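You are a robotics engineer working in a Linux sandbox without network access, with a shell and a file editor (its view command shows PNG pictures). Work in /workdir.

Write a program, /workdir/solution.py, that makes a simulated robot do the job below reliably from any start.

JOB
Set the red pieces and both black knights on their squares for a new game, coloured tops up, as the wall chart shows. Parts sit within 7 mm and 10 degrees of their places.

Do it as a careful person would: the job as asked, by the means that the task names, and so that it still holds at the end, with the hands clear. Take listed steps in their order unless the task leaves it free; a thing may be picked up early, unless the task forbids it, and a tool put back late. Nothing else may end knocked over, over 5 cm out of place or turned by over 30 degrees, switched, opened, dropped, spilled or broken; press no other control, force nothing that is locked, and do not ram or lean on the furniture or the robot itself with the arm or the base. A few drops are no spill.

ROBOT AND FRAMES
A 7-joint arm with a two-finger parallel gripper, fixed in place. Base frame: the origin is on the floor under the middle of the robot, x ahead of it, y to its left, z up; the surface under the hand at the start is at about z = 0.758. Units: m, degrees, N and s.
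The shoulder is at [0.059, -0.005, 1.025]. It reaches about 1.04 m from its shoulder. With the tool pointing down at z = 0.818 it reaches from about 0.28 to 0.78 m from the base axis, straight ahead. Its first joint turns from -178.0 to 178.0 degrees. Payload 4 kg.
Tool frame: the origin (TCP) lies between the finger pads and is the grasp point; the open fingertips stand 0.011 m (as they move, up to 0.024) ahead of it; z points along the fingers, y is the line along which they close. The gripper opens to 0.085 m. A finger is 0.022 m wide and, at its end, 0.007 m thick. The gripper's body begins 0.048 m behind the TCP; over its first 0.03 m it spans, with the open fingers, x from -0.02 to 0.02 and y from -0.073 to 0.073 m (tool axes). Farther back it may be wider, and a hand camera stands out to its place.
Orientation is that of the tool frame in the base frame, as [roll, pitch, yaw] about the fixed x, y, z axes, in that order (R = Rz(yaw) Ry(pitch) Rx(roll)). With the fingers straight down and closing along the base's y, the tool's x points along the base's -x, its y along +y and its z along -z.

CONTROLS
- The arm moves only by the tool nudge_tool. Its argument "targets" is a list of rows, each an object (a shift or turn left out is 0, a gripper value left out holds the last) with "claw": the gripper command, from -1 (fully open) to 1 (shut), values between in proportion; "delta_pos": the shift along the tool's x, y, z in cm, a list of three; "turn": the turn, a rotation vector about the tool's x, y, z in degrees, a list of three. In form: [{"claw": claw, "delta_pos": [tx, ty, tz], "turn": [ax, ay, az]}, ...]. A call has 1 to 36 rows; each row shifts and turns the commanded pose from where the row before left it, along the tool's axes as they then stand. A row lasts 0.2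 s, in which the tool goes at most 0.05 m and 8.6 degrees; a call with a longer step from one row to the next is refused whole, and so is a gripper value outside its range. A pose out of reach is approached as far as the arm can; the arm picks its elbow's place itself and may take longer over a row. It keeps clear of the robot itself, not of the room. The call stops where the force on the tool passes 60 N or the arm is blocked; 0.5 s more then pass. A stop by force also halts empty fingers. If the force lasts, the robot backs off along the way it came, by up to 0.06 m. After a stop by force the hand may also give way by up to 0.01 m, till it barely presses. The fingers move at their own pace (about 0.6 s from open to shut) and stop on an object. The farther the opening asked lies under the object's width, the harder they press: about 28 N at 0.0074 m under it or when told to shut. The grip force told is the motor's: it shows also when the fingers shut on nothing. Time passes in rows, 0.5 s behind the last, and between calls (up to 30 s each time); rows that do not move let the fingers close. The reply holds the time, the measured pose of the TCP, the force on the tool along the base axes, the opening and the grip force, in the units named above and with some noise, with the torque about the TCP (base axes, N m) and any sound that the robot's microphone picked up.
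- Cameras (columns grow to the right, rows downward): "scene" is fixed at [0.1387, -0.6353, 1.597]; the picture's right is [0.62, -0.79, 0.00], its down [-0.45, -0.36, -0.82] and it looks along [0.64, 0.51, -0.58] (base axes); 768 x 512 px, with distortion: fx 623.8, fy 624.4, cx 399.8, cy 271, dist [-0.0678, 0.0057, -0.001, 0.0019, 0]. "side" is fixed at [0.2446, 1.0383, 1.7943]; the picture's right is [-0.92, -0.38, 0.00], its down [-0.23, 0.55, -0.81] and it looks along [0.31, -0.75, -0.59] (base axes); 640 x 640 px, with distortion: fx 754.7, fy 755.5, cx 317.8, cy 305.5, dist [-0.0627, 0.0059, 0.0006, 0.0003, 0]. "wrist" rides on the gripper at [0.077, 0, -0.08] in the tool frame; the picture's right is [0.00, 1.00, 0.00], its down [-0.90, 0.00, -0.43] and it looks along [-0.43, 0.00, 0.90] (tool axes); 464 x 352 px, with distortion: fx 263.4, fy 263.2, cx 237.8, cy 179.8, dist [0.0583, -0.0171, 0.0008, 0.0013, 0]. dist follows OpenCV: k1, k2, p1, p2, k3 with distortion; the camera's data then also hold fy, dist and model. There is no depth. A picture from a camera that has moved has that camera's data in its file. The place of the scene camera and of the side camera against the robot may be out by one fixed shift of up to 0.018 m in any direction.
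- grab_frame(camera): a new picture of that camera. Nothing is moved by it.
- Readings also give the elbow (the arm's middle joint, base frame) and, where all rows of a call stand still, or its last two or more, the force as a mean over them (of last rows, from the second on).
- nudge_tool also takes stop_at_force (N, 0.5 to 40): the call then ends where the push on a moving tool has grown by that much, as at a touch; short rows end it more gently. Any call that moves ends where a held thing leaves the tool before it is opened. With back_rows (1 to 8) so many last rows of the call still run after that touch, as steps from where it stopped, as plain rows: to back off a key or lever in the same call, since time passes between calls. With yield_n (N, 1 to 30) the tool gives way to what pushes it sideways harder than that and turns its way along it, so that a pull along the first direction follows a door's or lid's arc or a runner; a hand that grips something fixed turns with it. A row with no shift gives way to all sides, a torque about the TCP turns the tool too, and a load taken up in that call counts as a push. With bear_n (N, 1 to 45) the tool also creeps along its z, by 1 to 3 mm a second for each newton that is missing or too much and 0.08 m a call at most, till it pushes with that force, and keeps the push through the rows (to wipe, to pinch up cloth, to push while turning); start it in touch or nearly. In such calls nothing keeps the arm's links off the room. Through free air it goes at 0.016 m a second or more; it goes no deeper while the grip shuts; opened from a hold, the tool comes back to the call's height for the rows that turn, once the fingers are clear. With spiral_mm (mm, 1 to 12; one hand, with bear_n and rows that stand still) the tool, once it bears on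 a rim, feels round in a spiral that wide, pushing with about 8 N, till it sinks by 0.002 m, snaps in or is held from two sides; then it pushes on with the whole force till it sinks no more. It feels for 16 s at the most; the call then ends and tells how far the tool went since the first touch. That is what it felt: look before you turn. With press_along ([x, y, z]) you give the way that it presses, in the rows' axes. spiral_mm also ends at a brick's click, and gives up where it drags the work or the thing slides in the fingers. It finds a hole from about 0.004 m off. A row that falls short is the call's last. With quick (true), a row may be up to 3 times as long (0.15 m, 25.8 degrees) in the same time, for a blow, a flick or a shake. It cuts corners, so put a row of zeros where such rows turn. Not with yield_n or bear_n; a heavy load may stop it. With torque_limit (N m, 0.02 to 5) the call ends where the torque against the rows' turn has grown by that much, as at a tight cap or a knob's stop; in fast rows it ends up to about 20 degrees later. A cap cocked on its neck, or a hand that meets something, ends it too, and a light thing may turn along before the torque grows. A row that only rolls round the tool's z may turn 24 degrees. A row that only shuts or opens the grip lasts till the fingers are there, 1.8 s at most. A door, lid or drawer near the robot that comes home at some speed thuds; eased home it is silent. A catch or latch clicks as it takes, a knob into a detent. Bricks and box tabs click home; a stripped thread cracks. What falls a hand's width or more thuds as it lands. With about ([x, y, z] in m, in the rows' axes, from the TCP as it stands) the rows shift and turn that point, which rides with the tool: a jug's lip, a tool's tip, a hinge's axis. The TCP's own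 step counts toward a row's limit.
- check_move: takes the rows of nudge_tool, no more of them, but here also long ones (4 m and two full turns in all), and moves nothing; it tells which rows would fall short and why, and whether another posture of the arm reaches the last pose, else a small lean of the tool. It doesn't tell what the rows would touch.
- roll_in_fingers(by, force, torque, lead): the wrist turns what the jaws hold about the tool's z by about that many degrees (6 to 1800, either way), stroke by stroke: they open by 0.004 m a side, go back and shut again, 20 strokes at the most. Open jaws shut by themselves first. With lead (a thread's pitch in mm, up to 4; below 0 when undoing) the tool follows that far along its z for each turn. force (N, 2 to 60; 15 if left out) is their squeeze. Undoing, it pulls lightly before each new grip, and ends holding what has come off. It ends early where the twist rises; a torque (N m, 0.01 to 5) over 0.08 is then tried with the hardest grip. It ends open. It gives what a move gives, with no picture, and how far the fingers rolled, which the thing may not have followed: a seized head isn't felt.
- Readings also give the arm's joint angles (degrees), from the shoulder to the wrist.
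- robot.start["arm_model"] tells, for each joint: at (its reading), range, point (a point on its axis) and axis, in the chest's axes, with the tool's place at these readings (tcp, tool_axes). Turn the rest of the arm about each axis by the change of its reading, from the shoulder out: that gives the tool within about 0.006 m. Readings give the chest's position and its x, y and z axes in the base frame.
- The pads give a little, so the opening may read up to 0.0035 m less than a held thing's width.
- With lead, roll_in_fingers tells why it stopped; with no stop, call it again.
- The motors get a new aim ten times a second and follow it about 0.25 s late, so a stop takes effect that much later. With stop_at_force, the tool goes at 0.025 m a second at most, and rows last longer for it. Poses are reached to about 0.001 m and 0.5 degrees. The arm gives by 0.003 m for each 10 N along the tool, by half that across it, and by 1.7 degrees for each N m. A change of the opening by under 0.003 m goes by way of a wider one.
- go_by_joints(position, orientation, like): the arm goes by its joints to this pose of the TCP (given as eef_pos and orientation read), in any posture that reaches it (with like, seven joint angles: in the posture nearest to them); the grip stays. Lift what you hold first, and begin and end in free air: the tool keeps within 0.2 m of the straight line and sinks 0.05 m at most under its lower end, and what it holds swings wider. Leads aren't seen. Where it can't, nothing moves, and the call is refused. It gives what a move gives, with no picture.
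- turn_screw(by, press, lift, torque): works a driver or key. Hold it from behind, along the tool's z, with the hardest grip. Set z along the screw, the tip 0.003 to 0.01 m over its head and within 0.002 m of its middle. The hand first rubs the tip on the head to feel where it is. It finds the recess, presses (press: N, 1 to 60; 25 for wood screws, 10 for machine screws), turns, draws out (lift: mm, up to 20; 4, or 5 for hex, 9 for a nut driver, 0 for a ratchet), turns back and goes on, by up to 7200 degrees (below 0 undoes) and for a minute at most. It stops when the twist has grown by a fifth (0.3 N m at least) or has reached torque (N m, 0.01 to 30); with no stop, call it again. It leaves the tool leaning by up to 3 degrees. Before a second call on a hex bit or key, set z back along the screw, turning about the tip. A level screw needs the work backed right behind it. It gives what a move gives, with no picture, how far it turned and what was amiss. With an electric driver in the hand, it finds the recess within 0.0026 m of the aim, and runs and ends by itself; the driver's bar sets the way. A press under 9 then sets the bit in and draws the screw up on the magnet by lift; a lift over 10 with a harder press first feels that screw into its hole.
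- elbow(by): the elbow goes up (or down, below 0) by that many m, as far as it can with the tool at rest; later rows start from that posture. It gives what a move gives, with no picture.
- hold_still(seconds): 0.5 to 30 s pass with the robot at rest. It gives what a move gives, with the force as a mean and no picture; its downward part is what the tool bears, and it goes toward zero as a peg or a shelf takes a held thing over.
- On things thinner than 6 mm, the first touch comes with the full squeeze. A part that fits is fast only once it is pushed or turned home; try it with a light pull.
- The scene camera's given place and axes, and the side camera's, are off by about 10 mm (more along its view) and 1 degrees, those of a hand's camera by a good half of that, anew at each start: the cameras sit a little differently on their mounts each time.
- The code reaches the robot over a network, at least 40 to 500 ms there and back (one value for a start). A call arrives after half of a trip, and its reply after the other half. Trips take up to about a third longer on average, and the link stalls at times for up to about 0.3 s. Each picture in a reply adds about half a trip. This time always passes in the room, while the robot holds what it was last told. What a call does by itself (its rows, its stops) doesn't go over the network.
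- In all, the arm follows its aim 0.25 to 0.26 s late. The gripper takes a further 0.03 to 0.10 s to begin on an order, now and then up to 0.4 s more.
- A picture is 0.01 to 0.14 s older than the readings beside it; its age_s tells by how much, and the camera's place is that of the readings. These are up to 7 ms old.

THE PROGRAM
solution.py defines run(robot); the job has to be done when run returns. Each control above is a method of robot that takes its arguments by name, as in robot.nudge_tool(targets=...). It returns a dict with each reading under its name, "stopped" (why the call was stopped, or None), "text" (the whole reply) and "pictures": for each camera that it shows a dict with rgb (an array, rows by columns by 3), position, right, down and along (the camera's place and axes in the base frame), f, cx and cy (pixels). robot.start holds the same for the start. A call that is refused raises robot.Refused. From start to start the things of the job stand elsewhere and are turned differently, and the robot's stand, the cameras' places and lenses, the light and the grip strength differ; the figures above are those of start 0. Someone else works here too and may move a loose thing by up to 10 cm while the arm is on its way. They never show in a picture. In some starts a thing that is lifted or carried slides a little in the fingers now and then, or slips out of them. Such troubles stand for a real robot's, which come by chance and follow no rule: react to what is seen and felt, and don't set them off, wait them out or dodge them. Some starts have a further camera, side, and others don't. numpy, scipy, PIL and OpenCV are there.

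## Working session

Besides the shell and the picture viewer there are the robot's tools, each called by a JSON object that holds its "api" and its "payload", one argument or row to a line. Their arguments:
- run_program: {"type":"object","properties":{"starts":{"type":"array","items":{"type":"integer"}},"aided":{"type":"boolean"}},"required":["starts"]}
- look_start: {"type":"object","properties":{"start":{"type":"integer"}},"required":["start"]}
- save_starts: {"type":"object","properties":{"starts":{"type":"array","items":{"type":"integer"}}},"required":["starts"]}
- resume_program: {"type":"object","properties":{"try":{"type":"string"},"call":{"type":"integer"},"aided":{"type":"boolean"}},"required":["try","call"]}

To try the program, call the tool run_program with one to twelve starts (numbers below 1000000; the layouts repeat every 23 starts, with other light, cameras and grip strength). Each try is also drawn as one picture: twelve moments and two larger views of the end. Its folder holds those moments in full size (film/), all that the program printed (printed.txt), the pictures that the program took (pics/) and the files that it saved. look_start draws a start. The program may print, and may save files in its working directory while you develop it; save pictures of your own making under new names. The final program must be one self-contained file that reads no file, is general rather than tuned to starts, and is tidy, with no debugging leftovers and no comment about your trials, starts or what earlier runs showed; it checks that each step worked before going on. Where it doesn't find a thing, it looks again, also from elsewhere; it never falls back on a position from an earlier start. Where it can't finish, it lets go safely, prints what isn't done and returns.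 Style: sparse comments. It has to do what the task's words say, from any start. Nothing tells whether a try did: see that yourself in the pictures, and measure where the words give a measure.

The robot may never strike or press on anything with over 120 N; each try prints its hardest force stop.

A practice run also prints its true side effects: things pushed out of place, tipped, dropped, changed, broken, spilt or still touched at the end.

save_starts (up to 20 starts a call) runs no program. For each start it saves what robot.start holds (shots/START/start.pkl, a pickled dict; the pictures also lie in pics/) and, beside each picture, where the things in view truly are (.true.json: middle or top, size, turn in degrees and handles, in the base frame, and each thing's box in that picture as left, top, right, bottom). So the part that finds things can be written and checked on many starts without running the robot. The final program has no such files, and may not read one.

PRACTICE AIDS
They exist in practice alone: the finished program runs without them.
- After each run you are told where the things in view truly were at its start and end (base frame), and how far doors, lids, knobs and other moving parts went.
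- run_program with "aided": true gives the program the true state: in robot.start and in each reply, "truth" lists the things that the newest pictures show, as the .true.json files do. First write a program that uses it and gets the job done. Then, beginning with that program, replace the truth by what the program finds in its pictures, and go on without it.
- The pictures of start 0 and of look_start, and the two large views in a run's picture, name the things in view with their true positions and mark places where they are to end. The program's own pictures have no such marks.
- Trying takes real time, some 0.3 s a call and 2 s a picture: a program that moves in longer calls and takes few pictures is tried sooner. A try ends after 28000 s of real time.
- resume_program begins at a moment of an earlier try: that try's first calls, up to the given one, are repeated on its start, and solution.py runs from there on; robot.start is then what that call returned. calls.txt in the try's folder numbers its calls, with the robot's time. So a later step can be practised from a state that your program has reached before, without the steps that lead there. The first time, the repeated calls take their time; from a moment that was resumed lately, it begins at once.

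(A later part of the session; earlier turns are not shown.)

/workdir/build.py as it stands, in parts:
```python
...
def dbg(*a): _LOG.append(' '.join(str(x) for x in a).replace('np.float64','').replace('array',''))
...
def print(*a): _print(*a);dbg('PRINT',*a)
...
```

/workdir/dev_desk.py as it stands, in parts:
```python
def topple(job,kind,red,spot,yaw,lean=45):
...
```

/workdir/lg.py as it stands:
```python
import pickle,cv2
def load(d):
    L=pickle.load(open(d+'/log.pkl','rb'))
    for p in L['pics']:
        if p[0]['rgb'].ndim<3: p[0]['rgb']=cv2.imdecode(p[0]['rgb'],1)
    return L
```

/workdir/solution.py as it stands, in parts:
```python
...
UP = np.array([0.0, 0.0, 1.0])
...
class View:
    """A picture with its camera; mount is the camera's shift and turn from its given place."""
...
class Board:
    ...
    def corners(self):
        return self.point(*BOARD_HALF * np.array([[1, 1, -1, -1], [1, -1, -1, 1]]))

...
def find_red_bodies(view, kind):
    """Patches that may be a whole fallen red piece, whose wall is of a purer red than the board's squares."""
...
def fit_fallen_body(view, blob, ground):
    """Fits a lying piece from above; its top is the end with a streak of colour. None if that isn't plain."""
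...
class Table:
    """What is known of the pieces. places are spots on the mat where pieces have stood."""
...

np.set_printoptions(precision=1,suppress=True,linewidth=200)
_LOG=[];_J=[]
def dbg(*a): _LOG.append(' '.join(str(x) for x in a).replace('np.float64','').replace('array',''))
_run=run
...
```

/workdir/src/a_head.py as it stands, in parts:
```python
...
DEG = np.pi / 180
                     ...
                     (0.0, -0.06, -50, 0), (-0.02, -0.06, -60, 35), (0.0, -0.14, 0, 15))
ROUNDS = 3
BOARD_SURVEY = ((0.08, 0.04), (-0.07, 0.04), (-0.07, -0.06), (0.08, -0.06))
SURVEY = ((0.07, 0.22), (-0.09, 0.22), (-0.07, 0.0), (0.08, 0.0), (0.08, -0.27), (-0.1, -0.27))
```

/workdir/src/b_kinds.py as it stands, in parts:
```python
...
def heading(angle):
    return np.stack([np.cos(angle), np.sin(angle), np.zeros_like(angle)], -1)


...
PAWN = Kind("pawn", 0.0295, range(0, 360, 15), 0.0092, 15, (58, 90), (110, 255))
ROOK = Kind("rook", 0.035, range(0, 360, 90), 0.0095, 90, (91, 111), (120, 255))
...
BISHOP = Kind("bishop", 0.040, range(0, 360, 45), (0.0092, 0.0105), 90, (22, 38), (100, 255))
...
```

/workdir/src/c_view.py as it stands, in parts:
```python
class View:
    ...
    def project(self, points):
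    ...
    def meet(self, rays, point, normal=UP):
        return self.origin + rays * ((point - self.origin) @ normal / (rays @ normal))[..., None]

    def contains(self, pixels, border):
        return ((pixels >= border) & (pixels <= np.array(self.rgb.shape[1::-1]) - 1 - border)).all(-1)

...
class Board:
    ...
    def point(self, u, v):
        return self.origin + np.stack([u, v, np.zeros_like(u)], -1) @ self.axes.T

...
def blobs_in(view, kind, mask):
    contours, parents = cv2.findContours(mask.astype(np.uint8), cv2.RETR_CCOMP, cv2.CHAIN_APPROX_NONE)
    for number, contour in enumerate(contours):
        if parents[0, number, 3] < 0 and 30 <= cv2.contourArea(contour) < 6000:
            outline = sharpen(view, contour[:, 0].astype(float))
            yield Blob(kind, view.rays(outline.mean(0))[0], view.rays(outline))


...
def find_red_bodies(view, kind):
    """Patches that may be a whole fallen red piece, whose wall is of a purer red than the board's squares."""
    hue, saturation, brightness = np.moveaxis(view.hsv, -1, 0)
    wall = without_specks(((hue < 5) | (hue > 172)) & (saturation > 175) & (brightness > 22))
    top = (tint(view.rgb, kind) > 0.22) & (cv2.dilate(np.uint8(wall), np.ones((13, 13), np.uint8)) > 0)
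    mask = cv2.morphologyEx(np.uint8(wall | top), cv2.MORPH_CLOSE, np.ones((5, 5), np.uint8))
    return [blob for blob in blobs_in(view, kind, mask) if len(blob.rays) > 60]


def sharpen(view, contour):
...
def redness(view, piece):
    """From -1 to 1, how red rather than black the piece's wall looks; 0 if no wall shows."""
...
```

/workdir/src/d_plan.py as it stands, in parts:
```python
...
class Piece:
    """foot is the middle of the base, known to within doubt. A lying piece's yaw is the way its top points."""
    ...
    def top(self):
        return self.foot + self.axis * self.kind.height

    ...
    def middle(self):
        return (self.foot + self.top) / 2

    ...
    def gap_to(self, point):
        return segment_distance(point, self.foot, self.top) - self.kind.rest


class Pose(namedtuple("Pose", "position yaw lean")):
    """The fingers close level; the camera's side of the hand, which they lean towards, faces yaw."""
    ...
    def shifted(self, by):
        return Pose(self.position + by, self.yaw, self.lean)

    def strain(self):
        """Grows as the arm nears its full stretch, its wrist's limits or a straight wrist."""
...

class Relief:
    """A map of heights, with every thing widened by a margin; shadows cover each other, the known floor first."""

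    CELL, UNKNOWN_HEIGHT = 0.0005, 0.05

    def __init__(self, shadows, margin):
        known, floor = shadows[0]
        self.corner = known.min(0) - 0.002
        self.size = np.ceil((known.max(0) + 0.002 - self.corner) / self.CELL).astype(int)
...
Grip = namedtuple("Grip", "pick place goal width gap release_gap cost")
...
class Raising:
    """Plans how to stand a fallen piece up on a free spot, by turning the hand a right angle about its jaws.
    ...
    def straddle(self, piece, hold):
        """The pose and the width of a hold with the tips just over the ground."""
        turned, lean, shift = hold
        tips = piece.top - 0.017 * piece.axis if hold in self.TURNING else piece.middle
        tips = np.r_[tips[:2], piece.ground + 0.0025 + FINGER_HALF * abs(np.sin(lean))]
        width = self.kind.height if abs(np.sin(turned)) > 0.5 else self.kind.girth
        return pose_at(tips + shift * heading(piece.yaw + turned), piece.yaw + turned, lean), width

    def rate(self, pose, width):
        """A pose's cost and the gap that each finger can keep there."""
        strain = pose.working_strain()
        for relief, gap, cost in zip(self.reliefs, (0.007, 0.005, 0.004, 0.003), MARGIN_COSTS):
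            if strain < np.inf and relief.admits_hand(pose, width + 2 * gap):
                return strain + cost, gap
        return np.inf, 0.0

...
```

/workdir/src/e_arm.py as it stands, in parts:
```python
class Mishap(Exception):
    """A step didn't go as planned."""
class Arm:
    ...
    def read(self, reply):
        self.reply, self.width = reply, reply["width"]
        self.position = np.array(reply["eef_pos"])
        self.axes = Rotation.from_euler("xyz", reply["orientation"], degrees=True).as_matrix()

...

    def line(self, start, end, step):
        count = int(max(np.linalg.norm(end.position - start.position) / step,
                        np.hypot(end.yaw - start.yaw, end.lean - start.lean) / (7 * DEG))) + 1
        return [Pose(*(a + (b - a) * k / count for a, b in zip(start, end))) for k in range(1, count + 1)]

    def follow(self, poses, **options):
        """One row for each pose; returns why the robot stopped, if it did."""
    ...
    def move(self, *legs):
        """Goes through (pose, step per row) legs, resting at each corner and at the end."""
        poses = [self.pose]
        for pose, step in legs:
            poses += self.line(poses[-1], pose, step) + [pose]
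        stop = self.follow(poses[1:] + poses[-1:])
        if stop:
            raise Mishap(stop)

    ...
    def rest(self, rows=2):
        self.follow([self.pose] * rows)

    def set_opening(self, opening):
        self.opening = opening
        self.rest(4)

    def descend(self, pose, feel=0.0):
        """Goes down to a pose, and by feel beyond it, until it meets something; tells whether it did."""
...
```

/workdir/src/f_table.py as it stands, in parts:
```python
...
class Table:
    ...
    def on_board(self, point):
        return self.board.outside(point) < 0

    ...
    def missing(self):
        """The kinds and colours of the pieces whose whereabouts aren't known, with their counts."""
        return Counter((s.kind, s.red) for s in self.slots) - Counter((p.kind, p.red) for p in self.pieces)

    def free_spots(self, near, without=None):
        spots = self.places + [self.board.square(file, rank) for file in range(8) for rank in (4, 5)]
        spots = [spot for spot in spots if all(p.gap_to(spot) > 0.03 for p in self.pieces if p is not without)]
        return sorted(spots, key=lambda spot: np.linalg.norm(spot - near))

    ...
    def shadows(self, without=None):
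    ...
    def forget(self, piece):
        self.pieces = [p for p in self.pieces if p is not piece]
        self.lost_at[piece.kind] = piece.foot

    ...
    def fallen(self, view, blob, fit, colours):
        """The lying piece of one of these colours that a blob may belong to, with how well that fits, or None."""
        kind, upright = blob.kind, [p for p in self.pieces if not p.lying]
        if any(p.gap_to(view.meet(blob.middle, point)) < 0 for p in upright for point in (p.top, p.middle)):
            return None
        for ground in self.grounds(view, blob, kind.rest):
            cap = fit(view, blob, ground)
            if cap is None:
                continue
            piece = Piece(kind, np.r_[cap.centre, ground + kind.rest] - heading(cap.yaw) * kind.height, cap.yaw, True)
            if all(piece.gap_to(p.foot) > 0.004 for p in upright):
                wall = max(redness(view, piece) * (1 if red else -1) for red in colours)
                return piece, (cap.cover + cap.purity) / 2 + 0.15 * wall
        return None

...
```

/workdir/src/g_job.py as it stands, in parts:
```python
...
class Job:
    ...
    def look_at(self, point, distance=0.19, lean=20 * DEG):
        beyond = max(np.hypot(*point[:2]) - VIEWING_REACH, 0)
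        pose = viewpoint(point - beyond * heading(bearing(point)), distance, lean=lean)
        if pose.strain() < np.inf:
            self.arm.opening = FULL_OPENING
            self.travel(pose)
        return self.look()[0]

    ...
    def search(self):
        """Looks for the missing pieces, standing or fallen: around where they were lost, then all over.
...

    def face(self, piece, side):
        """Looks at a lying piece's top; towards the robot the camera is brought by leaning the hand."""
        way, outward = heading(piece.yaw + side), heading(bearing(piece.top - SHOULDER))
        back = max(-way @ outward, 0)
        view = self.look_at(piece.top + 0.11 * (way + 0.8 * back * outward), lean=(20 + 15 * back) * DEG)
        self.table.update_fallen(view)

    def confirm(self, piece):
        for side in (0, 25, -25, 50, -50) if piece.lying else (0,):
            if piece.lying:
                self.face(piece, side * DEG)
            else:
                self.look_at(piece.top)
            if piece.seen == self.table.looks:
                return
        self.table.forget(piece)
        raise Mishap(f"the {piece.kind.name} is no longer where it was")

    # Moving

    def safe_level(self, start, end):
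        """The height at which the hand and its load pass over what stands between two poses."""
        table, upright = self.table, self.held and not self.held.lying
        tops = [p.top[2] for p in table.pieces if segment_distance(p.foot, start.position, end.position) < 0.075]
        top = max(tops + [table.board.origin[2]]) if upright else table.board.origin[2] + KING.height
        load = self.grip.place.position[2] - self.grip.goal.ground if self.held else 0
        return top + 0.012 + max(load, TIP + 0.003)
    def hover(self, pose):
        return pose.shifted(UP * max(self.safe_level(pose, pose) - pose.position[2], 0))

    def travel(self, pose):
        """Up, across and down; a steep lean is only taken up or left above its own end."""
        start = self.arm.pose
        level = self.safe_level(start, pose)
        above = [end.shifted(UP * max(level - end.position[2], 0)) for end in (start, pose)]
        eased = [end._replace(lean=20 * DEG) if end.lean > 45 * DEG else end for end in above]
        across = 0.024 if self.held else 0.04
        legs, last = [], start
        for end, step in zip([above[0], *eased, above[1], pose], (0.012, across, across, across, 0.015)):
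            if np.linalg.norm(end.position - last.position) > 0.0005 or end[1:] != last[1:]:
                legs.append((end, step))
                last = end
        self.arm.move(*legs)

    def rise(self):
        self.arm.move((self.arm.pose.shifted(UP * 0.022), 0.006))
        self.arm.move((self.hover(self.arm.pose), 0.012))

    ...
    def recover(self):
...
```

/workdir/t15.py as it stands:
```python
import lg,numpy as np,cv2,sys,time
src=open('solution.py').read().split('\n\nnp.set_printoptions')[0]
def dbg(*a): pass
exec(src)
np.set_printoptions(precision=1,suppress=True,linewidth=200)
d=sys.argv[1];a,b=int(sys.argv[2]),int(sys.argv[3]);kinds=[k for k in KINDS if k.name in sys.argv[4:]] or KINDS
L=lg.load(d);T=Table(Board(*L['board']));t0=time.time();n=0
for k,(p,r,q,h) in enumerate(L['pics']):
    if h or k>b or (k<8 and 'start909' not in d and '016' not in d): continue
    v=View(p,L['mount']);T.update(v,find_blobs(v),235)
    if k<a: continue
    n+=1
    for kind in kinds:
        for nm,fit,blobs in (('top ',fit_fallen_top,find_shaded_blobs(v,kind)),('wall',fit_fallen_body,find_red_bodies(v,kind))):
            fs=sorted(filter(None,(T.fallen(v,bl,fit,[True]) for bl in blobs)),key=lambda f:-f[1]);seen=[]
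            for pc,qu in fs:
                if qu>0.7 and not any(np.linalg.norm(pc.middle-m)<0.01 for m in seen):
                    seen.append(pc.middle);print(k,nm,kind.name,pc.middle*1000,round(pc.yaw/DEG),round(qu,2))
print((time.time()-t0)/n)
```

View /workdir/v/a.png

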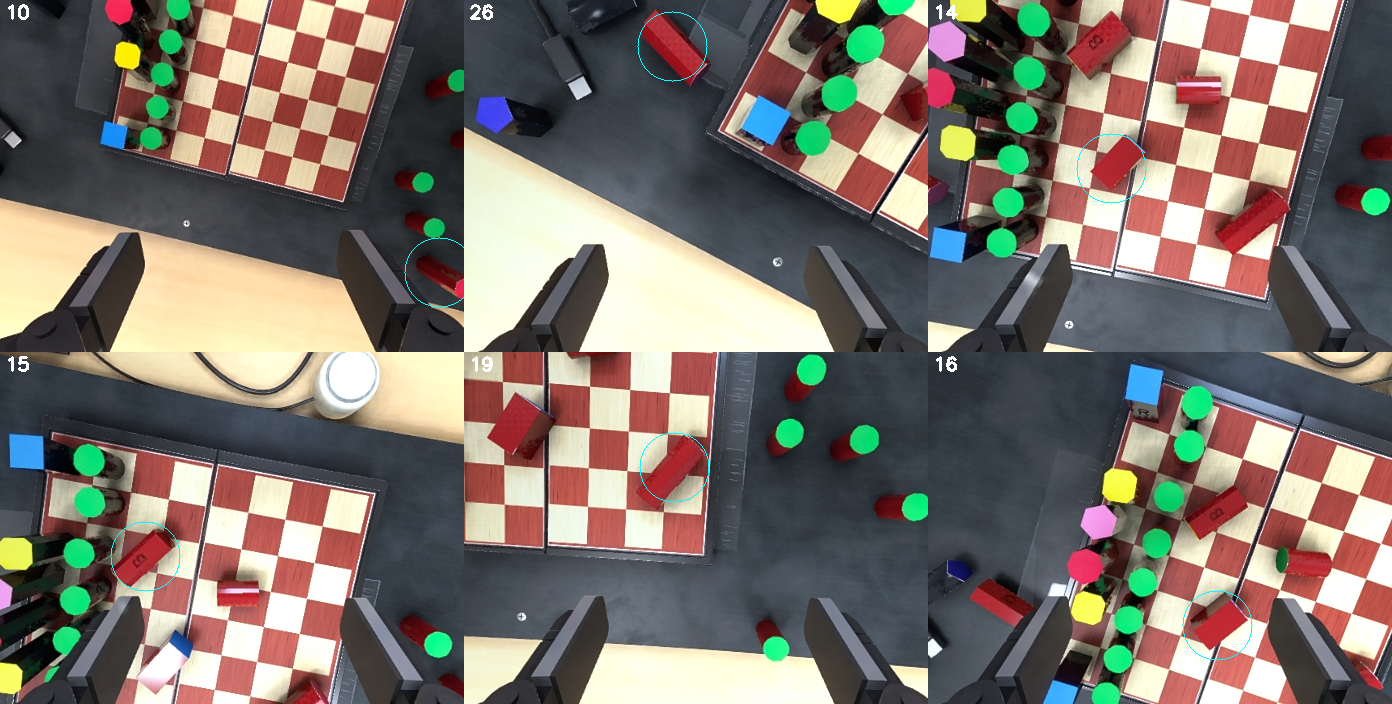

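```bash
cd /workdir && python3 - <<'E'
def sub(f,a,b):
    s=open(f).read(); assert s.count(a)==1,(f,a); open(f,'w').write(s.replace(a,b))
sub('src/c_view.py','''    return [blob for blob in blobs_in(view, kind, mask) if len(blob.rays) > 60]
''','''    return [blob for blob in blobs_in(view, kind, mask)
            if len(blob.rays) > 60 and view.contains(view.project(view.origin + blob.rays), 3).all()]
''')
sub('src/f_table.py','''        kind, upright = blob.kind, [p for p in self.pieces if not p.lying]
        if any(p.gap_to(view.meet(blob.middle, point)) < 0 for p in upright for point in (p.top, p.middle)):
            return None
''','''        kind, others = blob.kind, [p for p in self.pieces if not (p.lying and p.kind is blob.kind)]
        if any(p.gap_to(view.meet(blob.middle, point)) < 0 for p in others for point in (p.top, p.middle)):
            return None
''')
sub('src/f_table.py','''            if all(piece.gap_to(p.foot) > 0.004 for p in upright):
                wall = max(redness(view, piece) * (1 if red else -1) for red in colours)
                return piece, (cap.cover + cap.purity) / 2 + 0.15 * wall
''','''            if all(piece.gap_to(p.middle) > 0.004 for p in others):
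                wall = max(redness(view, piece) * (1 if red else -1) for red in colours)
                # The kinds differ less in their bodies than in their tops, so a body has to fit better.
                return piece, (cap.cover + cap.purity) / 2 + (0.15 * wall if fit is fit_fallen_top else -0.04)
''')
sub('src/g_job.py','''    def face(self, piece, side):''','''    def face(self, piece, side, ahead):''')
sub('src/g_job.py','piece.top + 0.11 * (way + 0.8 * back * outward), lean','piece.top + ahead * way + 0.088 * back * outward, lean')
sub('src/g_job.py','back = max(-way @ outward, 0)','back = max(-way @ outward, 0) * ahead / 0.11')
sub('src/g_job.py','''        for side in (0, 25, -25, 50, -50) if piece.lying else (0,):
            if piece.lying:
                self.face(piece, side * DEG)''','''        for side, ahead in FALLEN_VIEWS if piece.lying else FALLEN_VIEWS[:1]:
            if piece.lying:
                self.face(piece, side * DEG, ahead)''')
sub('src/a_head.py','ROUNDS = 3\n','')
sub('src/a_head.py','''(0.08, -0.27), (-0.1, -0.27))
''','''(0.08, -0.27), (-0.1, -0.27))
# Where to view a fallen piece from: degrees from the way its top points, and how far ahead of that top.
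FALLEN_VIEWS = ((0, 0.11), (0, 0.02), (25, 0.11), (-25, 0.11), (80, 0.05), (-80, 0.05), (50, 0.11), (-50, 0.11))
ROUNDS = 3
''')
s=open('src/g_job.py').read()
a=s.index('    def confirm');b=s.index('    # Moving')
s=s[:a]+'''    def confirm(self, piece):
        if piece.lying:
            for side, ahead in FALLEN_VIEWS:
                self.face(piece, side * DEG, ahead)
                if piece.seen == self.table.looks:
                    break
        else:
            self.look_at(piece.top)
        if piece.seen < self.table.looks:
            self.table.forget(piece)
            raise Mishap(f"the {piece.kind.name} is no longer where it was")

'''+s[b:]
open('src/g_job.py','w').write(s)
E
python3 build.py; (python3 t15.py runs/020_start909 12 150 rook | tr '\n' ';'; python3 t15.py runs/013_start3 8 80 | grep -v "^[0-9]* top"| tr '\n' ';') & python3 t11.py > /tmp/o3.txt; wait; echo; cat /tmp/o3.txt | cut -c1-150; tail -5 runs/020_start909/calls.txt
```

```text
12 wall rook [555.6 131.7 767.3] 6 0.86;13 wall rook [556.  131.4 767.3] 5 0.8;17 wall rook [554.8 132.1 767.3] 4 0.77;24 wall rook [555.3 133.5 767.3] 4 0.93;29 wall rook [555.3 131.8 767.3] 6 0.93;31 wall rook [555.1 133.4 767.3] 5 0.92;55 wall rook [555.3 131.7 767.3] 4 0.94;82 wall rook [555.9 131.6 767.3] 6 0.88;98 wall rook [555.2 132.5 767.3] 6 0.95;132 wall rook [555.8 133.2 767.3] 5 0.87;133 wall rook [555.6 132.8 767.3] 5 0.83;136 wall rook [555.8 132.  767.3] 5 0.89;137 wall rook [555.3 132.7 767.3] 6 0.77;145 wall rook [555.3 132.7 767.3] 6 0.73;147 wall rook [555.8 133.4 767.3] 6 0.93;0.09127638941613313;14 wall knight [662.8 162.  786. ] -33 0.76;14 wall king [658.2 165.  786.7] -31 0.76;15 wall pawn [734.9 191.  786.4] 143 0.75;15 wall bishop [738.9 187.6 786.4] 143 0.92;16 wall bishop [738.9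 186.8 786.4] 143 0.96;26 wall queen [618.4 320.2 767.4] -107 0.81;0.5172200732760959;
gone pawn [583.3 -52.6 758.2]
fallen rook [665.8 160.  786.7] -32 0.99
fallen pawn [724.6 116.6 786.4] 101 1.15
fallen knight [618.7 371.3 767. ] -35 0.96
gone bishop [736.8 -86.2 758.2]
fallen bishop [738.3 187.1 786.4] 142 0.99
gone queen [ 670.4 -144.3  758.2]
fallen king [643.7  59.  786.7] -38 0.93
Counter({(<solution.Kind object at 0x7feea776d480>, True): 1})
1093 2077.7 s grab_frame
1094 2079.9 s nudge_tool
1095 2080.3 s grab_frame
1096 2082.8 s nudge_tool
1097 2083.2 s grab_frame
```

```bash
cd /workdir && sed -n '1,16p' dev_desk.py > dev_hide.py && cat >> dev_hide.py <<'E'
def hide(job,kind,top,yaw):
    t=job.table
    spot=[s for s in t.free_spots(np.array([0.66,t.board.origin[1],0.777])) if t.on_board(s)][0]
    topple(job,kind,True,spot,90,40)
    t.lost_at={kind:np.r_[spot[:2],t.floor]};job.given_up=t.missing()-Counter([(kind,True)]);job.search()
    ps=[p for p in t.pieces if p.lying]
    if not ps: dbg('PROBE not lying');return
    piece=ps[0];job.confirm(piece)
    R=Raising(kind,[spot],t.shadows(piece));goal=Piece(kind,np.r_[top[:2],t.floor+kind.rest]-heading(yaw)*kind.height,yaw,True);gs=[]
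    for hold in R.CARRYING:
        pick,w=R.straddle(piece,hold);c,g=R.rate(pick,w);place=R.straddle(goal,hold)[0];c2,g2=R.rate(place,w)
        gs.append(Grip(pick,place,goal,w,g,g2,c+c2))
    g=min(gs,key=lambda g:g.cost);dbg('PROBE',g.cost)
    if g.cost==np.inf: return
    job.pick(piece,g);job.travel(job.hover(g.place));job.arm.descend(g.place,feel=0.008);job.arm.rest()
    job.arm.set_opening(g.width+2*g.release_gap);job.held=None;job.rise();_hid.append((kind,goal))
_sv=Job.survey;_once=[];_hid=[]
def _survey(self,spots):
    _sv(self,spots)
    if not _once:
        _once.append(1);b=self.table.board
        for kind,top,yaw in ((PAWN,np.array([0.842,b.origin[1]-0.165]),20*DEG),(ROOK,b.point(-0.1255,-0.05),b.yaw+0.05),(BISHOP,b.point(-0.1255,0.06),b.yaw-0.05)):
            try: hide(self,kind,top,yaw)
            except Mishap as m: dbg('PROBE',m);self.recover()
        self.table.lost_at={k:np.r_[g.middle[:2]+[0.03,-0.04],self.table.floor] for k,g in _hid};self.given_up=Counter()
        dbg('PROBE done',[(k.name,g.middle*1000) for k,g in _hid])
Job.survey=_survey
E
python3 build.py dev_hide.py
```

```text
(no output)
```

{"api": "run_program", "payload": {
  "starts": [5,7]
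}}

```text
start 5: the program ran to its end; ended at 1206 s after 677 calls; force stops 0; side effects: none; picture: runs/021_start5/film.png
truly, at the start (base frame, m): chess pawn middle [0.832, -0.028, 0.773], turned 39.0 degrees; chess pawn middle [0.53, -0.005, 0.773], turned -4.0 degrees; chess pawn middle [0.792, 0.004, 0.773], turned 3.0 degrees; chess pawn middle [0.571, 0.011, 0.773], turned 111.0 degrees; chess pawn middle [0.697, -0.148, 0.773], turned -63.0 degrees; chess pawn middle [0.614, 0.025, 0.773], turned -121.0 degrees; chess pawn middle [0.611, -0.115, 0.773], turned -18.0 degrees; chess pawn middle [0.691, -0.04, 0.773], turned -13.0 degrees; chess rook middle [0.686, -0.099, 0.775], turned -17.0 degrees; chess knight middle [0.551, -0.045, 0.778], turned -53.0 degrees; chess bishop middle [0.606, -0.032, 0.778], turned 46.0 degrees; chess queen middle [0.815, -0.128, 0.781], turned 39.0 degrees; chess king middle [0.651, -0.032, 0.783], turned -30.0 degrees; chess bishop middle [0.666, 0.024, 0.778], turned 172.0 degrees; chess knight middle [0.546, -0.106, 0.778], turned -51.0 degrees; chess rook middle [0.737, -0.031, 0.775], turned 43.0 degrees
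truly, at the end (base frame, m): chess pawn middle [0.798, 0.13, 0.793], turned -22.0 degrees; chess pawn middle [0.602, 0.131, 0.793], turned -41.0 degrees; chess pawn middle [0.77, 0.13, 0.793], turned -41.0 degrees; chess pawn middle [0.714, 0.127, 0.793], turned 128.0 degrees; chess pawn middle [0.743, 0.129, 0.793], turned -99.0 degrees; chess pawn middle [0.63, 0.129, 0.793], turned -175.0 degrees; chess pawn middle [0.658, 0.127, 0.793], turned -46.0 degrees; chess pawn middle [0.686, 0.127, 0.793], turned 7.0 degrees; chess rook middle [0.798, 0.099, 0.795], turned 0.0 degrees; chess knight middle [0.63, 0.102, 0.798], turned -19.0 degrees; chess bishop middle [0.658, 0.101, 0.798], turned 90.0 degrees; chess queen middle [0.714, 0.098, 0.801], turned 90.0 degrees; chess king middle [0.685, 0.101, 0.803], turned -45.0 degrees; chess bishop middle [0.742, 0.099, 0.798], turned -90.0 degrees; chess knight middle [0.77, 0.103, 0.798], turned -18.0 degrees; chess rook middle [0.602, 0.102, 0.795], turned 90.0 degrees
fallen pawn: the fingers didn't close on the pawn
All pieces stand on their squares.

start 7: the program ran to its end; ended at 1180 s after 685 calls; force stops 0; side effects: none; picture: runs/021_start7/film.png
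truly, at the start (base frame, m): chess pawn middle [0.665, -0.16, 0.773], turned 132.0 degrees; chess pawn middle [0.528, -0.06, 0.773], turned 16.0 degrees; chess pawn middle [0.748, -0.077, 0.773], turned 38.0 degrees; chess pawn middle [0.752, -0.129, 0.773], turned -4.0 degrees; chess pawn middle [0.536, -0.004, 0.773], turned 13.0 degrees; chess pawn middle [0.818, -0.05, 0.773], turned -13.0 degrees; chess pawn middle [0.7, -0.114, 0.773], turned 38.0 degrees; chess pawn middle [0.703, -0.034, 0.773], turned -18.0 degrees; chess rook middle [0.733, 0.013, 0.775], turned -66.0 degrees; chess knight middle [0.646, -0.04, 0.778], turned 104.0 degrees; chess bishop middle [0.601, -0.152, 0.778], turned 57.0 degrees; chess queen middle [0.657, 0.004, 0.781], turned 171.0 degrees; chess king middle [0.592, -0.013, 0.783], turned -142.0 degrees; chess bishop middle [0.532, -0.103, 0.778], turned -146.0 degrees; chess knight middle [0.787, -0.011, 0.778], turned -60.0 degrees; chess rook middle [0.593, -0.067, 0.775], turned -143.0 degrees
truly, at the end (base frame, m): chess pawn middle [0.658, 0.128, 0.793], turned 108.0 degrees; chess pawn middle [0.601, 0.129, 0.793], turned -27.0 degrees; chess pawn middle [0.741, 0.129, 0.793], turned 5.0 degrees; chess pawn middle [0.771, 0.128, 0.793], turned -45.0 degrees; chess pawn middle [0.63, 0.129, 0.793], turned -28.0 degrees; chess pawn middle [0.797, 0.129, 0.793], turned -79.0 degrees; chess pawn middle [0.687, 0.129, 0.793], turned 58.0 degrees; chess pawn middle [0.714, 0.127, 0.793], turned -74.0 degrees; chess rook middle [0.797, 0.099, 0.795], turned 0.0 degrees; chess knight middle [0.63, 0.099, 0.798], turned 126.0 degrees; chess bishop middle [0.741, 0.1, 0.798], turned 180.0 degrees; chess queen middle [0.715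, 0.1, 0.801], turned -150.0 degrees; chess king middle [0.687, 0.101, 0.803], turned -135.0 degrees; chess bishop middle [0.658, 0.101, 0.798], turned -90.0 degrees; chess knight middle [0.771, 0.101, 0.798], turned -19.0 degrees; chess rook middle [0.602, 0.1, 0.795], turned -180.0 degrees
fallen bishop: the arm fell short
the arm fell short
the arm fell short
the arm fell short
All pieces stand on their squares.
```

```bash
cd /workdir && for s in 5 7; do echo "#### $s"; grep -v "   rows.*j \[.*\]  $" runs/021_start$s/dbg.txt | grep -v "   pic" | awk '/^search/{n++; next} !/^search/{if(n) print "(" n " searches)"; n=0} {print}' | grep -v "force on the tool changed" | sed '/^== B1/,$d' | cut -c1-200; done
```

```text
#### 5
calibration [ -0.8  -4.8 -10.2] [-0.1 -0.3  0. ] [699.7 199.2 776.5] -0.04 [21, 21, 21, 15, 21, 21, 20]
survey 32 []
  hover shift [0.1 0.  0. ] 1.8 True
  gripped 0.0183 of 0.0184 27.4
topple Pose(position=([0.7, 0.2, 0.8]), yaw=1.5707963267948966, lean=(-0.5235987755982988))
(4 searches)
fallen pawn [641.9 203.  785.7] 92 0.95
PROBE 0.6616011696257854
  gripped 0.0185 of 0.0184 26.3
  hover shift [0. 0. 0.] 0.0 False
PROBE the rook is no longer where it was
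  hover shift [-0.  -0.2  0. ] -1.1 True
  gripped 0.0182 of 0.0184 28.2
topple Pose(position=([0.7, 0.2, 0.8]), yaw=1.7453292519943295, lean=(-0.5235987755982988))
(39 searches)
fallen pawn [827.9  26.9 766.7] 20 1.15
(3 searches)
PROBE 0.1551671582714243
  gripped 0.0186 of 0.0184 26.3
PROBE done [('pawn', ([828.1,  29.2, 766.7])), ('bishop', ([554.2, 260.3, 766.7]))]
(20 searches)
fallen pawn [554.5 259.4 766.7] -3 0.96
(14 searches)
fallen bishop [653.4 203.8 785.7] 101 0.87
== raise pawn 434.4
  plan [548.6 253.4 785.7] score 1.2 depth 0.007 lean 0 yaw 12>-40 gaps 0.007 0.007 goal [590.4 193.  785.7] -40 True 0
  gripped 0.0092 of 0.0184 0.1
PRINT fallen pawn: the fingers didn't close on the pawn
(3 searches)
fallen pawn [553.8 259.7 766.7] -4 0.95
== raise bishop 462.0
  plan [652.2 184.  785.7] score 1.2 depth 0.001 lean -30 yaw 94>80 gaps 0.007 0.007 goal [741.7 183.5 776.5] 80 False 60
  gripped 0.0183 of 0.0184 27.5
  touch dz 1.2
  after [-0.9 -2.1  0. ] 3.0 True
== raise pawn 496.3
  plan [539.5 260.1 766.7] score 1.4 depth 0.007 lean 0 yaw -3>-40 gaps 0.007 0.007 goal [590.4 193.  785.7] -40 True 0
  gripped 0.0183 of 0.0184 23.5
  touch dz 1.8
  after [-2.7 -2.7  0. ] 7.4 True
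== raise pawn 532.1
  plan [587.8 193.2 785.7] score 1.0 depth 0.000 lean -35 yaw -40>80 gaps 0.007 0.007 goal [685.7 183.5 776.5] 80 False 55
  gripped 0.0185 of 0.0184 26.3
  touch dz -0.0
  after [-1. -3.  0.] -1.7 True
#### 7
calibration [-0.4 -4.7  3.8] [-0.3  0.3  0.1] [700.1 199.3 777. ] -0.06 [21, 21, 21, 15, 20, 21, 18]
survey 32 []
  hover shift [ 0.2 -0.2  0. ] -7.0 True
  gripped 0.0185 of 0.0184 33.2
topple Pose(position=([0.7, 0.2, 0.8]), yaw=1.5707963267948966, lean=(-0.5235987755982988))
(3 searches)
fallen pawn [659.2 202.5 786.2] 91 1.02
PROBE 0.5992025509473975
  gripped 0.0184 of 0.0184 34.4
  hover shift [0.4 0.5 0. ] -0.3 True
  gripped 0.0183 of 0.019 35.9
topple Pose(position=([0.7, 0.2, 0.8]), yaw=1.7453292519943295, lean=(-0.5235987755982988))
(4 searches)
fallen rook [651.8 199.2 786.5] 108 1.1
PROBE 0.7532529947868154
  gripped 0.0186 of 0.019 35.9
  hover shift [0.1 0.2 0. ] 0.2 True
  gripped 0.0185 of 0.0184 30.9
topple Pose(position=([0.7, 0.2, 0.8]), yaw=1.7453292519943295, lean=(-0.5235987755982988))
(4 searches)
fallen bishop [654.4 208.1 786.2] 112 1.06
PROBE 0.8368742901520071
  gripped 0.0184 of 0.0184 31.1
PROBE done [('pawn', ([828.1,  29.3, 767.2])), ('rook', ([557.1, 148.6, 767.5])), ('bishop', ([554.7, 260.5, 767.2]))]
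(3 searches)
fallen pawn [828.7  28.4 767.2] 20 1.04
(4 searches)
fallen rook [558.2 147.6 767.5] 2 0.93
(42 searches)
== raise pawn 383.7
  plan [814.9  23.6 767.2] score 1.3 depth 0.004 lean 15 yaw 20>-40 gaps 0.007 0.007 goal [590.8 193.2 786.2] -40 True 15
  gripped 0.0182 of 0.0184 30.6
  touch dz 0.5
  after [0.4 0.8 0. ] 0.6 True
== raise rook 416.0
fallen bishop [555.2 259.7 767.2] -3 0.87
  plan [541.3 146.8 767.5] score 1.7 depth 0.007 lean 0 yaw 2>-60 gaps 0.007 0.007 goal [649.4 198.8 786.5] -60 True 0
  gripped 0.019 of 0.019 35.0
  touch dz 1.7
  after [-0.7  0.1  0. ] 0.2 True
== raise bishop 448.5
  plan [535.2 261.7 767.2] score 2.2 depth 0.007 lean 0 yaw -3>-80 gaps 0.007 0.007 goal [710.6 203.3 786.2] -80 True 0
  gripped 0.0187 of 0.0184 34.8
  touch dz 1.1
  after [1.8 0.9 0. ] -0.5 True
== raise pawn 484.2
  plan [591.2 193.7 786.2] score 1.1 depth 0.000 lean -35 yaw -39>-60 gaps 0.007 0.007 goal [733.3  13.2 758. ] -60 False 55
  gripped 0.0182 of 0.0184 33.7
  touch dz 1.4
  after [-0.3  1.3  0. ] -2.7 True
== raise rook 516.8
  plan [648.5 198.8 786.5] score 1.3 depth 0.001 lean -35 yaw -60>80 gaps 0.007 0.007 goal [658.1 183.6 777. ] 80 False 55
  gripped 0.0188 of 0.019 34.5
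  touch dz 1.1
  after [ 0.4 -2.4  0. ] 0.5 True
== raise bishop 550.9
  plan [712.8 203.7 786.2] score 1.3 depth 0.000 lean -35 yaw -81>80 gaps 0.007 0.007 goal [714.1 183.6 777. ] 80 False 55
  gripped 0.0185 of 0.0184 31.1
   rows 36 miss [ 5.2  2.7 -0.7] [-16.  -28.2 145.1] w 0.0185 j [2.9, 79.6, 4.8, 1.4, -32.0, 109.4, -71.5]  ['row 11 (row 11: joint 4 at its end (1 is at the shoulder); short by 0.001 m and 7.0 degree
PRINT fallen bishop: the arm fell short
   rows 32 miss [4.1 2.  0.5] [-33.9 -33.8 143.9] w 0.0185 j [2.8, 79.5, 4.8, 1.5, -32.0, 109.7, -71.5]  ['row 3 (row 3: joint 4 at its end (1 is at the shoulder); short by 0.001 m and 7.0 degrees)']
PRINT the arm fell short
   rows 30 miss [-24.8   2.1  -0.6] [-34.6 -34.3 142.7] w 0.0185 j [3.2, 79.5, 5.2, 1.3, -31.6, 109.8, -70.6]  ['row 1 (row 1: joint 4 at its end (1 is at the shoulder); short by 0.001 m and 6.0 degre
PRINT the arm fell short
   rows 32 miss [  2.3 -28.9  -0.6] [-35.1 -34.7 141.4] w 0.0185 j [3.6, 78.9, 6.8, 2.3, -32.3, 109.5, -69.5]  ['row 3 (row 3: joint 4 at its end (1 is at the shoulder); short by 0.002 m and 6.0 degre
PRINT the arm fell short
(7 searches)
fallen bishop [704.8 182.  786.2] -58 1.01
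== raise bishop 595.0
  plan [695.1 199.1 786.2] score 1.9 depth 0.007 lean 0 yaw -59>80 gaps 0.007 0.007 goal [598.7 195.5 786.2] 80 True 0
  gripped 0.0184 of 0.0184 34.6
  touch dz 0.3
  after [-1.4 -2.1  0. ] -2.7 True
== raise bishop 625.9
  plan [597.3 193.5 786.2] score 1.1 depth 0.001 lean -30 yaw 77>80 gaps 0.007 0.007 goal [742.1 183.5 777. ] 80 False 60
  gripped 0.018 of 0.0184 34.2
  touch dz 1.5
  after [ 0.6 -1.3  0. ] -1.0 True
```

```bash
cd /workdir && grep -n -B8 "PROBE the rook" runs/021_start5/dbg.txt | grep "pic\|gone\|hover"; grep -n -A4 "PROBE the rook" runs/021_start5/dbg.txt | cut -c1-80; grep "plan" runs/021_start5/dbg.txt | cut -c1-40 | tr '\n' ' '; grep -n -A3 "PROBE done" runs/021_start7/dbg.txt | grep pic; cat > t18.py <<'E'
import lg,numpy as np,cv2,sys,time
src=open('solution.py').read().split('\n\nnp.set_printoptions')[0]
def dbg(*a): pass
exec(src)
L=lg.load('runs/021_start7');T=Table(Board(*L['board']));P=np.array([0.555,0.260,0.767]);ims=[]
for k in range(38,95):
    if L['pics'][k][3]: continue
    v=View(L['pics'][k][0],L['mount']);px=v.project(P);x,y=px.astype(int)
    if not v.contains(px,36): continue
    im=cv2.resize(v.rgb[y-35:y+35,x-35:x+35,::-1],None,fx=4,fy=4,interpolation=cv2.INTER_NEAREST);txt=str(k)
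    for bl in find_red_bodies(v,BISHOP):
        if np.linalg.norm(v.meet(bl.middle,P)-P)<0.015:
            o=v.project(v.origin+bl.rays)
            for q in o: cv2.circle(im,tuple(int(a) for a in (q-[x-35,y-35]+0.5)*4),1,(0,255,0),-1)
            c=fit_fallen_body(v,bl,T.floor);txt+=f' {c.cover:.2f} {c.purity:.2f}' if c else ' none'
    cv2.putText(im,txt,(5,18),0,0.6,(255,255,255),2);ims.append(im)
ims=ims[:15]
while len(ims)%5: ims.append(ims[0]*0)
cv2.imwrite('v/a.png',np.vstack([np.hstack(ims[i:i+5]) for i in range(0,len(ims),5)]))
E
python3 t18.py
```

```text
75-   pic 21
78-   pic 22
79-  hover shift [0. 0. 0.] 0.0 False
80:PROBE the rook is no longer where it was
81-   rows 2 miss [ 0.2 -0.1  0.5] [ 0.  -0.1 -0.2] w 0.0287 j [-10.4, 47.8, -3.
82-   rows 6 miss [ 0.4 -0.2  0.7] [ 0.1 -0.1 -0.2] w 0.0287 j [-10.5, 46.2, -4.
83-   rows 3 miss [ 0.4 -0.2  1. ] [-0.  -0.1  0.3] w 0.0287 j [-10.3, 45.6, -3.
84-   rows 6 miss [-0.1 -3.5 -1.3] [-0.1 -0.   0.1] w 0.0852 j [-4.7, 29.3, -9.2
  plan [548.6 253.4 785.7] score 1.2 dep   plan [652.2 184.  785.7] score 1.2 dep   plan [539.5 260.1 766.7] score 1.4 dep   plan [587.8 193.2 785.7] score 1.0 dep   plan [661.2 373.9 757.5] score 5.9 dep   plan [540.4 381.1 757.5] score 4.4 dep   plan [ 759.1 -155.7  757.5] score 0.0    plan [831.7 -28.2 757.5] score 2.7 dep   plan [ 544.6 -107.5  757.5] score 0.9    plan [791.6   3.1 757.5] score 3.5 dep   plan [740.8 181.4 776.5] score 0.1 dep   plan [ 697.1 -149.   757.5] score 2.4    plan [684.7 180.5 776.5] score 0.0 dep   plan [ 815.  -128.3  757.5] score 1.5    plan [691.  -40.  757.5] score 0.0 dep   plan [651.1 -32.2 757.5] score 0.3 dep   plan [605.8 -32.9 757.5] score 0.2 dep   plan [ 610.8 -116.1  757.5] score 2.4    plan [549.8 -46.3 757.5] score 0.7 dep   plan [613.9  23.8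 757.5] score 2.4 dep   plan [736.3 -31.7 757.5] score 0.2 dep   plan [529.9  -5.7 757.5] score 4.6 dep 158-   pic 34
```

View /workdir/v/a.png

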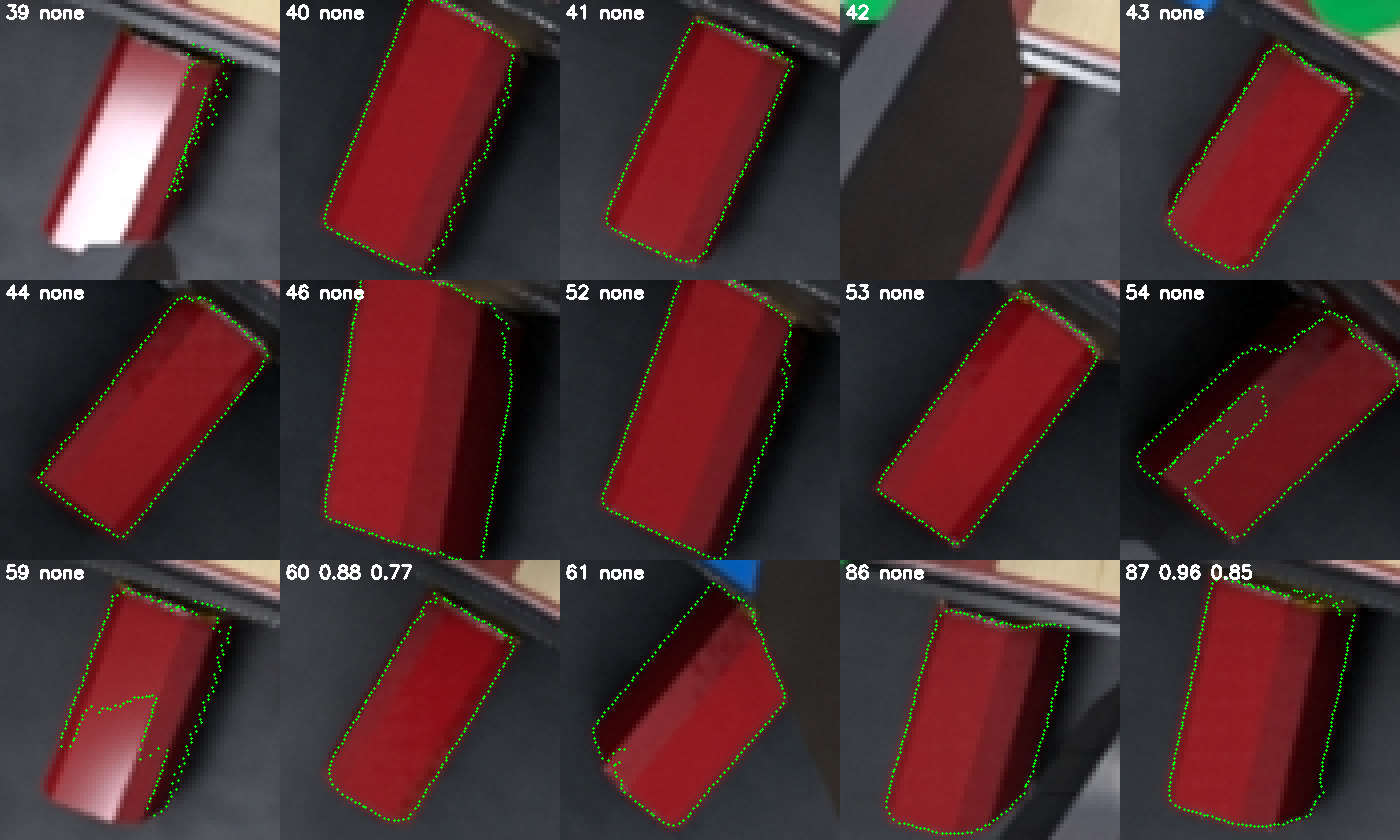

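```bash
cd /workdir && python3 - <<'E'
def sub(f,a,b):
    s=open(f).read(); assert s.count(a)==1,(f,a); open(f,'w').write(s.replace(a,b))
sub('src/f_table.py','''            if all(piece.gap_to(p.middle) > 0.004 for p in others):
''','''            supported = self.on_board(piece.middle) == (ground > self.floor)
            if supported and all(piece.gap_to(p.middle) > 0.004 for p in others):
''')
sub('src/g_job.py','''        """Up, across and down; a steep lean is only taken up or left above its own end."""''',
'''        """Up, across and down; a lean that is steep or can't be kept all the way is only held above its own end."""''')
sub('src/g_job.py','''        eased = [end._replace(lean=20 * DEG) if end.lean > 45 * DEG else end for end in above]
''','''        leanings = ([end._replace(lean=lean) for lean in (end.lean, 20 * DEG, 0.0) if lean < 45 * DEG] for end in above)
        eased = min(product(*leanings), key=lambda middle: out_of_reach([above[0], *middle, above[1]]))
''')
sub('src/e_arm.py','''    def line(self, start, end, step):
        count = int(max(np.linalg.norm(end.position - start.position) / step,
                        np.hypot(end.yaw - start.yaw, end.lean - start.lean) / (7 * DEG))) + 1
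        return [Pose(*(a + (b - a) * k / count for a, b in zip(start, end))) for k in range(1, count + 1)]

''','')
s=open('src/e_arm.py').read().replace('self.line(','line(');open('src/e_arm.py','w').write(s)
sub('src/d_plan.py','''class Relief:''','''def line(start, end, step):
    count = int(max(np.linalg.norm(end.position - start.position) / step,
                    np.hypot(end.yaw - start.yaw, end.lean - start.lean) / (7 * DEG))) + 1
    return [Pose(*(a + (b - a) * k / count for a, b in zip(start, end))) for k in range(1, count + 1)]


def out_of_reach(corners):
    """How many poses on a route the arm can't take."""
    return sum(pose.strain() == np.inf for a, b in zip(corners, corners[1:]) for pose in line(a, b, 0.04))


class Relief:''')
E
grep -n "\.line(" src/*.py; python3 build.py; cat > t19.py <<'E'
import lg,numpy as np,glob,time
src=open('solution.py').read().split('\n\nnp.set_printoptions')[0]
exec(src)
def route(above):
    leanings = ([end._replace(lean=lean) for lean in (end.lean, 20 * DEG, 0.0) if lean < 45 * DEG] for end in above)
    e=min(product(*leanings), key=lambda middle: out_of_reach([above[0], *middle, above[1]]))
    old=[end._replace(lean=20*DEG) if end.lean>45*DEG else end for end in above]
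    return e,out_of_reach([above[0],*e,above[1]]),out_of_reach([above[0],*old,above[1]])
t=time.time();print(route([Pose(np.array([0.712,0.2,0.87]),-81*DEG,-35*DEG),Pose(np.array([0.714,0.17,0.87]),80*DEG,55*DEG)]),time.time()-t)
n=c=0
for d in sorted(glob.glob('runs/018_*'))[:6]:
    P=[Pose(*p[2]) for p in lg.load(d)['pics']]
    for a,b in zip(P[8:],P[9:]):
        z=max(a.position[2],b.position[2]) if np.linalg.norm(a.position-b.position)<0.1 else 0.86
        ab=[q.shifted(UP*max(z-q.position[2],0)) for q in (a,b)]
        e,new,old=route(ab);n+=1
        if old: c+=1;print(d[-8:],np.round(a.position,2),round(a.yaw/DEG),round(a.lean/DEG),np.round(b.position,2),round(b.yaw/DEG),round(b.lean/DEG),'->',[round(q.lean/DEG) for q in e],new,old)
print(n,c)
E
python3 t19.py
```

```text
((Pose(position=array([0.712, 0.2  , 0.87 ]), yaw=-1.413716694115407, lean=0.3490658503988659), Pose(position=array([0.714, 0.17 , 0.87 ]), yaw=1.3962634015954636, lean=0.3490658503988659)), np.int64(0), np.int64(11)) 0.029512643814086914
641 0
```

```bash
cd /workdir && sed -e 's/for kind,top,yaw in ((PAWN,.*$/for kind,top,yaw in ((QUEEN,np.array([0.845,b.origin[1]-0.16]),5*DEG),(KNIGHT,b.point(-0.1255,-0.06),b.yaw+0.1),(PAWN,b.point(-0.1255,0.06),b.yaw-0.05)):/' -e 's/ps=\[p for p in t.pieces if p.lying\]/ps=[p for p in t.pieces if p.lying and p.kind is kind]/' dev_hide.py > dev_hide2.py && python3 build.py dev_hide2.py && python3 -c "import solution"
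```

```text
(no output)
```

{"api": "run_program", "payload": {
  "starts": [7,16]
}}

```text
start 7: the program ran to its end; ended at 1071 s after 620 calls; force stops 0; side effects: none; picture: runs/022_start7/film.png
truly, at the start (base frame, m): chess pawn middle [0.665, -0.16, 0.773], turned 132.0 degrees; chess pawn middle [0.528, -0.06, 0.773], turned 16.0 degrees; chess pawn middle [0.748, -0.077, 0.773], turned 38.0 degrees; chess pawn middle [0.752, -0.129, 0.773], turned -4.0 degrees; chess pawn middle [0.536, -0.004, 0.773], turned 13.0 degrees; chess pawn middle [0.818, -0.05, 0.773], turned -13.0 degrees; chess pawn middle [0.7, -0.114, 0.773], turned 38.0 degrees; chess pawn middle [0.703, -0.034, 0.773], turned -18.0 degrees; chess rook middle [0.733, 0.013, 0.775], turned -66.0 degrees; chess knight middle [0.646, -0.04, 0.778], turned 104.0 degrees; chess bishop middle [0.601, -0.152, 0.778], turned 57.0 degrees; chess queen middle [0.657, 0.004, 0.781], turned 171.0 degrees; chess king middle [0.592, -0.013, 0.783], turned -142.0 degrees; chess bishop middle [0.532, -0.103, 0.778], turned -146.0 degrees; chess knight middle [0.787, -0.011, 0.778], turned -60.0 degrees; chess rook middle [0.593, -0.067, 0.775], turned -143.0 degrees
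truly, at the end (base frame, m): chess pawn middle [0.658, 0.129, 0.793], turned 104.0 degrees; chess pawn middle [0.602, 0.131, 0.793], turned -29.0 degrees; chess pawn middle [0.741, 0.128, 0.793], turned -3.0 degrees; chess pawn middle [0.77, 0.129, 0.793], turned -32.0 degrees; chess pawn middle [0.63, 0.129, 0.793], turned -32.0 degrees; chess pawn middle [0.799, 0.127, 0.793], turned -92.0 degrees; chess pawn middle [0.714, 0.128, 0.793], turned 60.0 degrees; chess pawn middle [0.686, 0.127, 0.793], turned 64.0 degrees; chess rook middle [0.798, 0.099, 0.795], turned -90.0 degrees; chess knight middle [0.631, 0.098, 0.798], turned -161.0 degrees; chess bishop middle [0.743, 0.1, 0.798], turned 90.0 degrees; chess queen middle [0.714, 0.1, 0.801], turned -150.0 degrees; chess king middle [0.684, 0.1, 0.803], turned -135.0 degrees; chess bishop middle [0.659, 0.1, 0.798], turned -90.0 degrees; chess knight middle [0.77, 0.101, 0.798], turned -18.0 degrees; chess rook middle [0.603, 0.1, 0.795], turned 180.0 degrees
fallen pawn: the pawn is no longer where it was
fallen pawn: the pawn is no longer where it was
E7: the pawn is no longer where it was
All pieces stand on their squares.

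start 16: the program ran to its end; ended at 1983 s after 1123 calls; force stops 0; side effects: none; picture: runs/022_start16/film.png
truly, at the start (base frame, m): chess pawn middle [0.586, 0.007, 0.773], turned -165.0 degrees; chess pawn middle [0.63, -0.161, 0.773], turned 138.0 degrees; chess pawn middle [0.586, -0.031, 0.773], turned -26.0 degrees; chess pawn middle [0.629, 0.012, 0.773], turned 103.0 degrees; chess pawn middle [0.613, -0.081, 0.773], turned -7.0 degrees; chess pawn middle [0.749, -0.169, 0.773], turned -161.0 degrees; chess pawn middle [0.579, -0.119, 0.773], turned -144.0 degrees; chess pawn middle [0.686, 0.005, 0.773], turned -89.0 degrees; chess rook middle [0.726, -0.049, 0.775], turned 158.0 degrees; chess knight middle [0.77, -0.085, 0.778], turned 0.0 degrees; chess bishop middle [0.751, 0.008, 0.778], turned -46.0 degrees; chess queen middle [0.825, -0.083, 0.781], turned -170.0 degrees; chess king middle [0.583, -0.168, 0.783], turned -113.0 degrees; chess bishop middle [0.814, -0.124, 0.778], turned 155.0 degrees; chess knight middle [0.539, -0.073, 0.778], turned -50.0 degrees; chess rook middle [0.671, -0.086, 0.775], turned -138.0 degrees
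truly, at the end (base frame, m): chess pawn middle [0.629, 0.127, 0.793], turned -143.0 degrees; chess pawn middle [0.742, 0.129, 0.793], turned 90.0 degrees; chess pawn middle [0.76, 0.148, 0.787], turned -35.0 degrees; chess pawn middle [0.713, 0.128, 0.793], turned 109.0 degrees; chess pawn middle [0.685, 0.127, 0.793], turned 16.0 degrees; chess pawn middle [0.798, 0.129, 0.793], turned 123.0 degrees; chess pawn middle [0.658, 0.129, 0.793], turned -173.0 degrees; chess pawn middle [0.77, 0.128, 0.793], turned -132.0 degrees; chess rook middle [0.798, 0.1, 0.795], turned 180.0 degrees; chess knight middle [0.63, 0.098, 0.798], turned -162.0 degrees; chess bishop middle [0.658, 0.1, 0.798], turned -90.0 degrees; chess queen middle [0.64, 0.224, 0.787], turned -17.0 degrees; chess king middle [0.686, 0.098, 0.803], turned -44.0 degrees; chess bishop middle [0.741, 0.1, 0.798], turned -180.0 degrees; chess knight middle [0.77, 0.1, 0.798], turned -18.0 degrees; chess rook middle [0.602, 0.1, 0.795], turned -90.0 degrees
fallen knight: the fingers met something on their way down
fallen knight: the fingers met something on their way down
fallen pawn: the pawn is no longer where it was
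fallen pawn: the pawn is no longer where it was
Not done: queen on D8, pawn on H7
```

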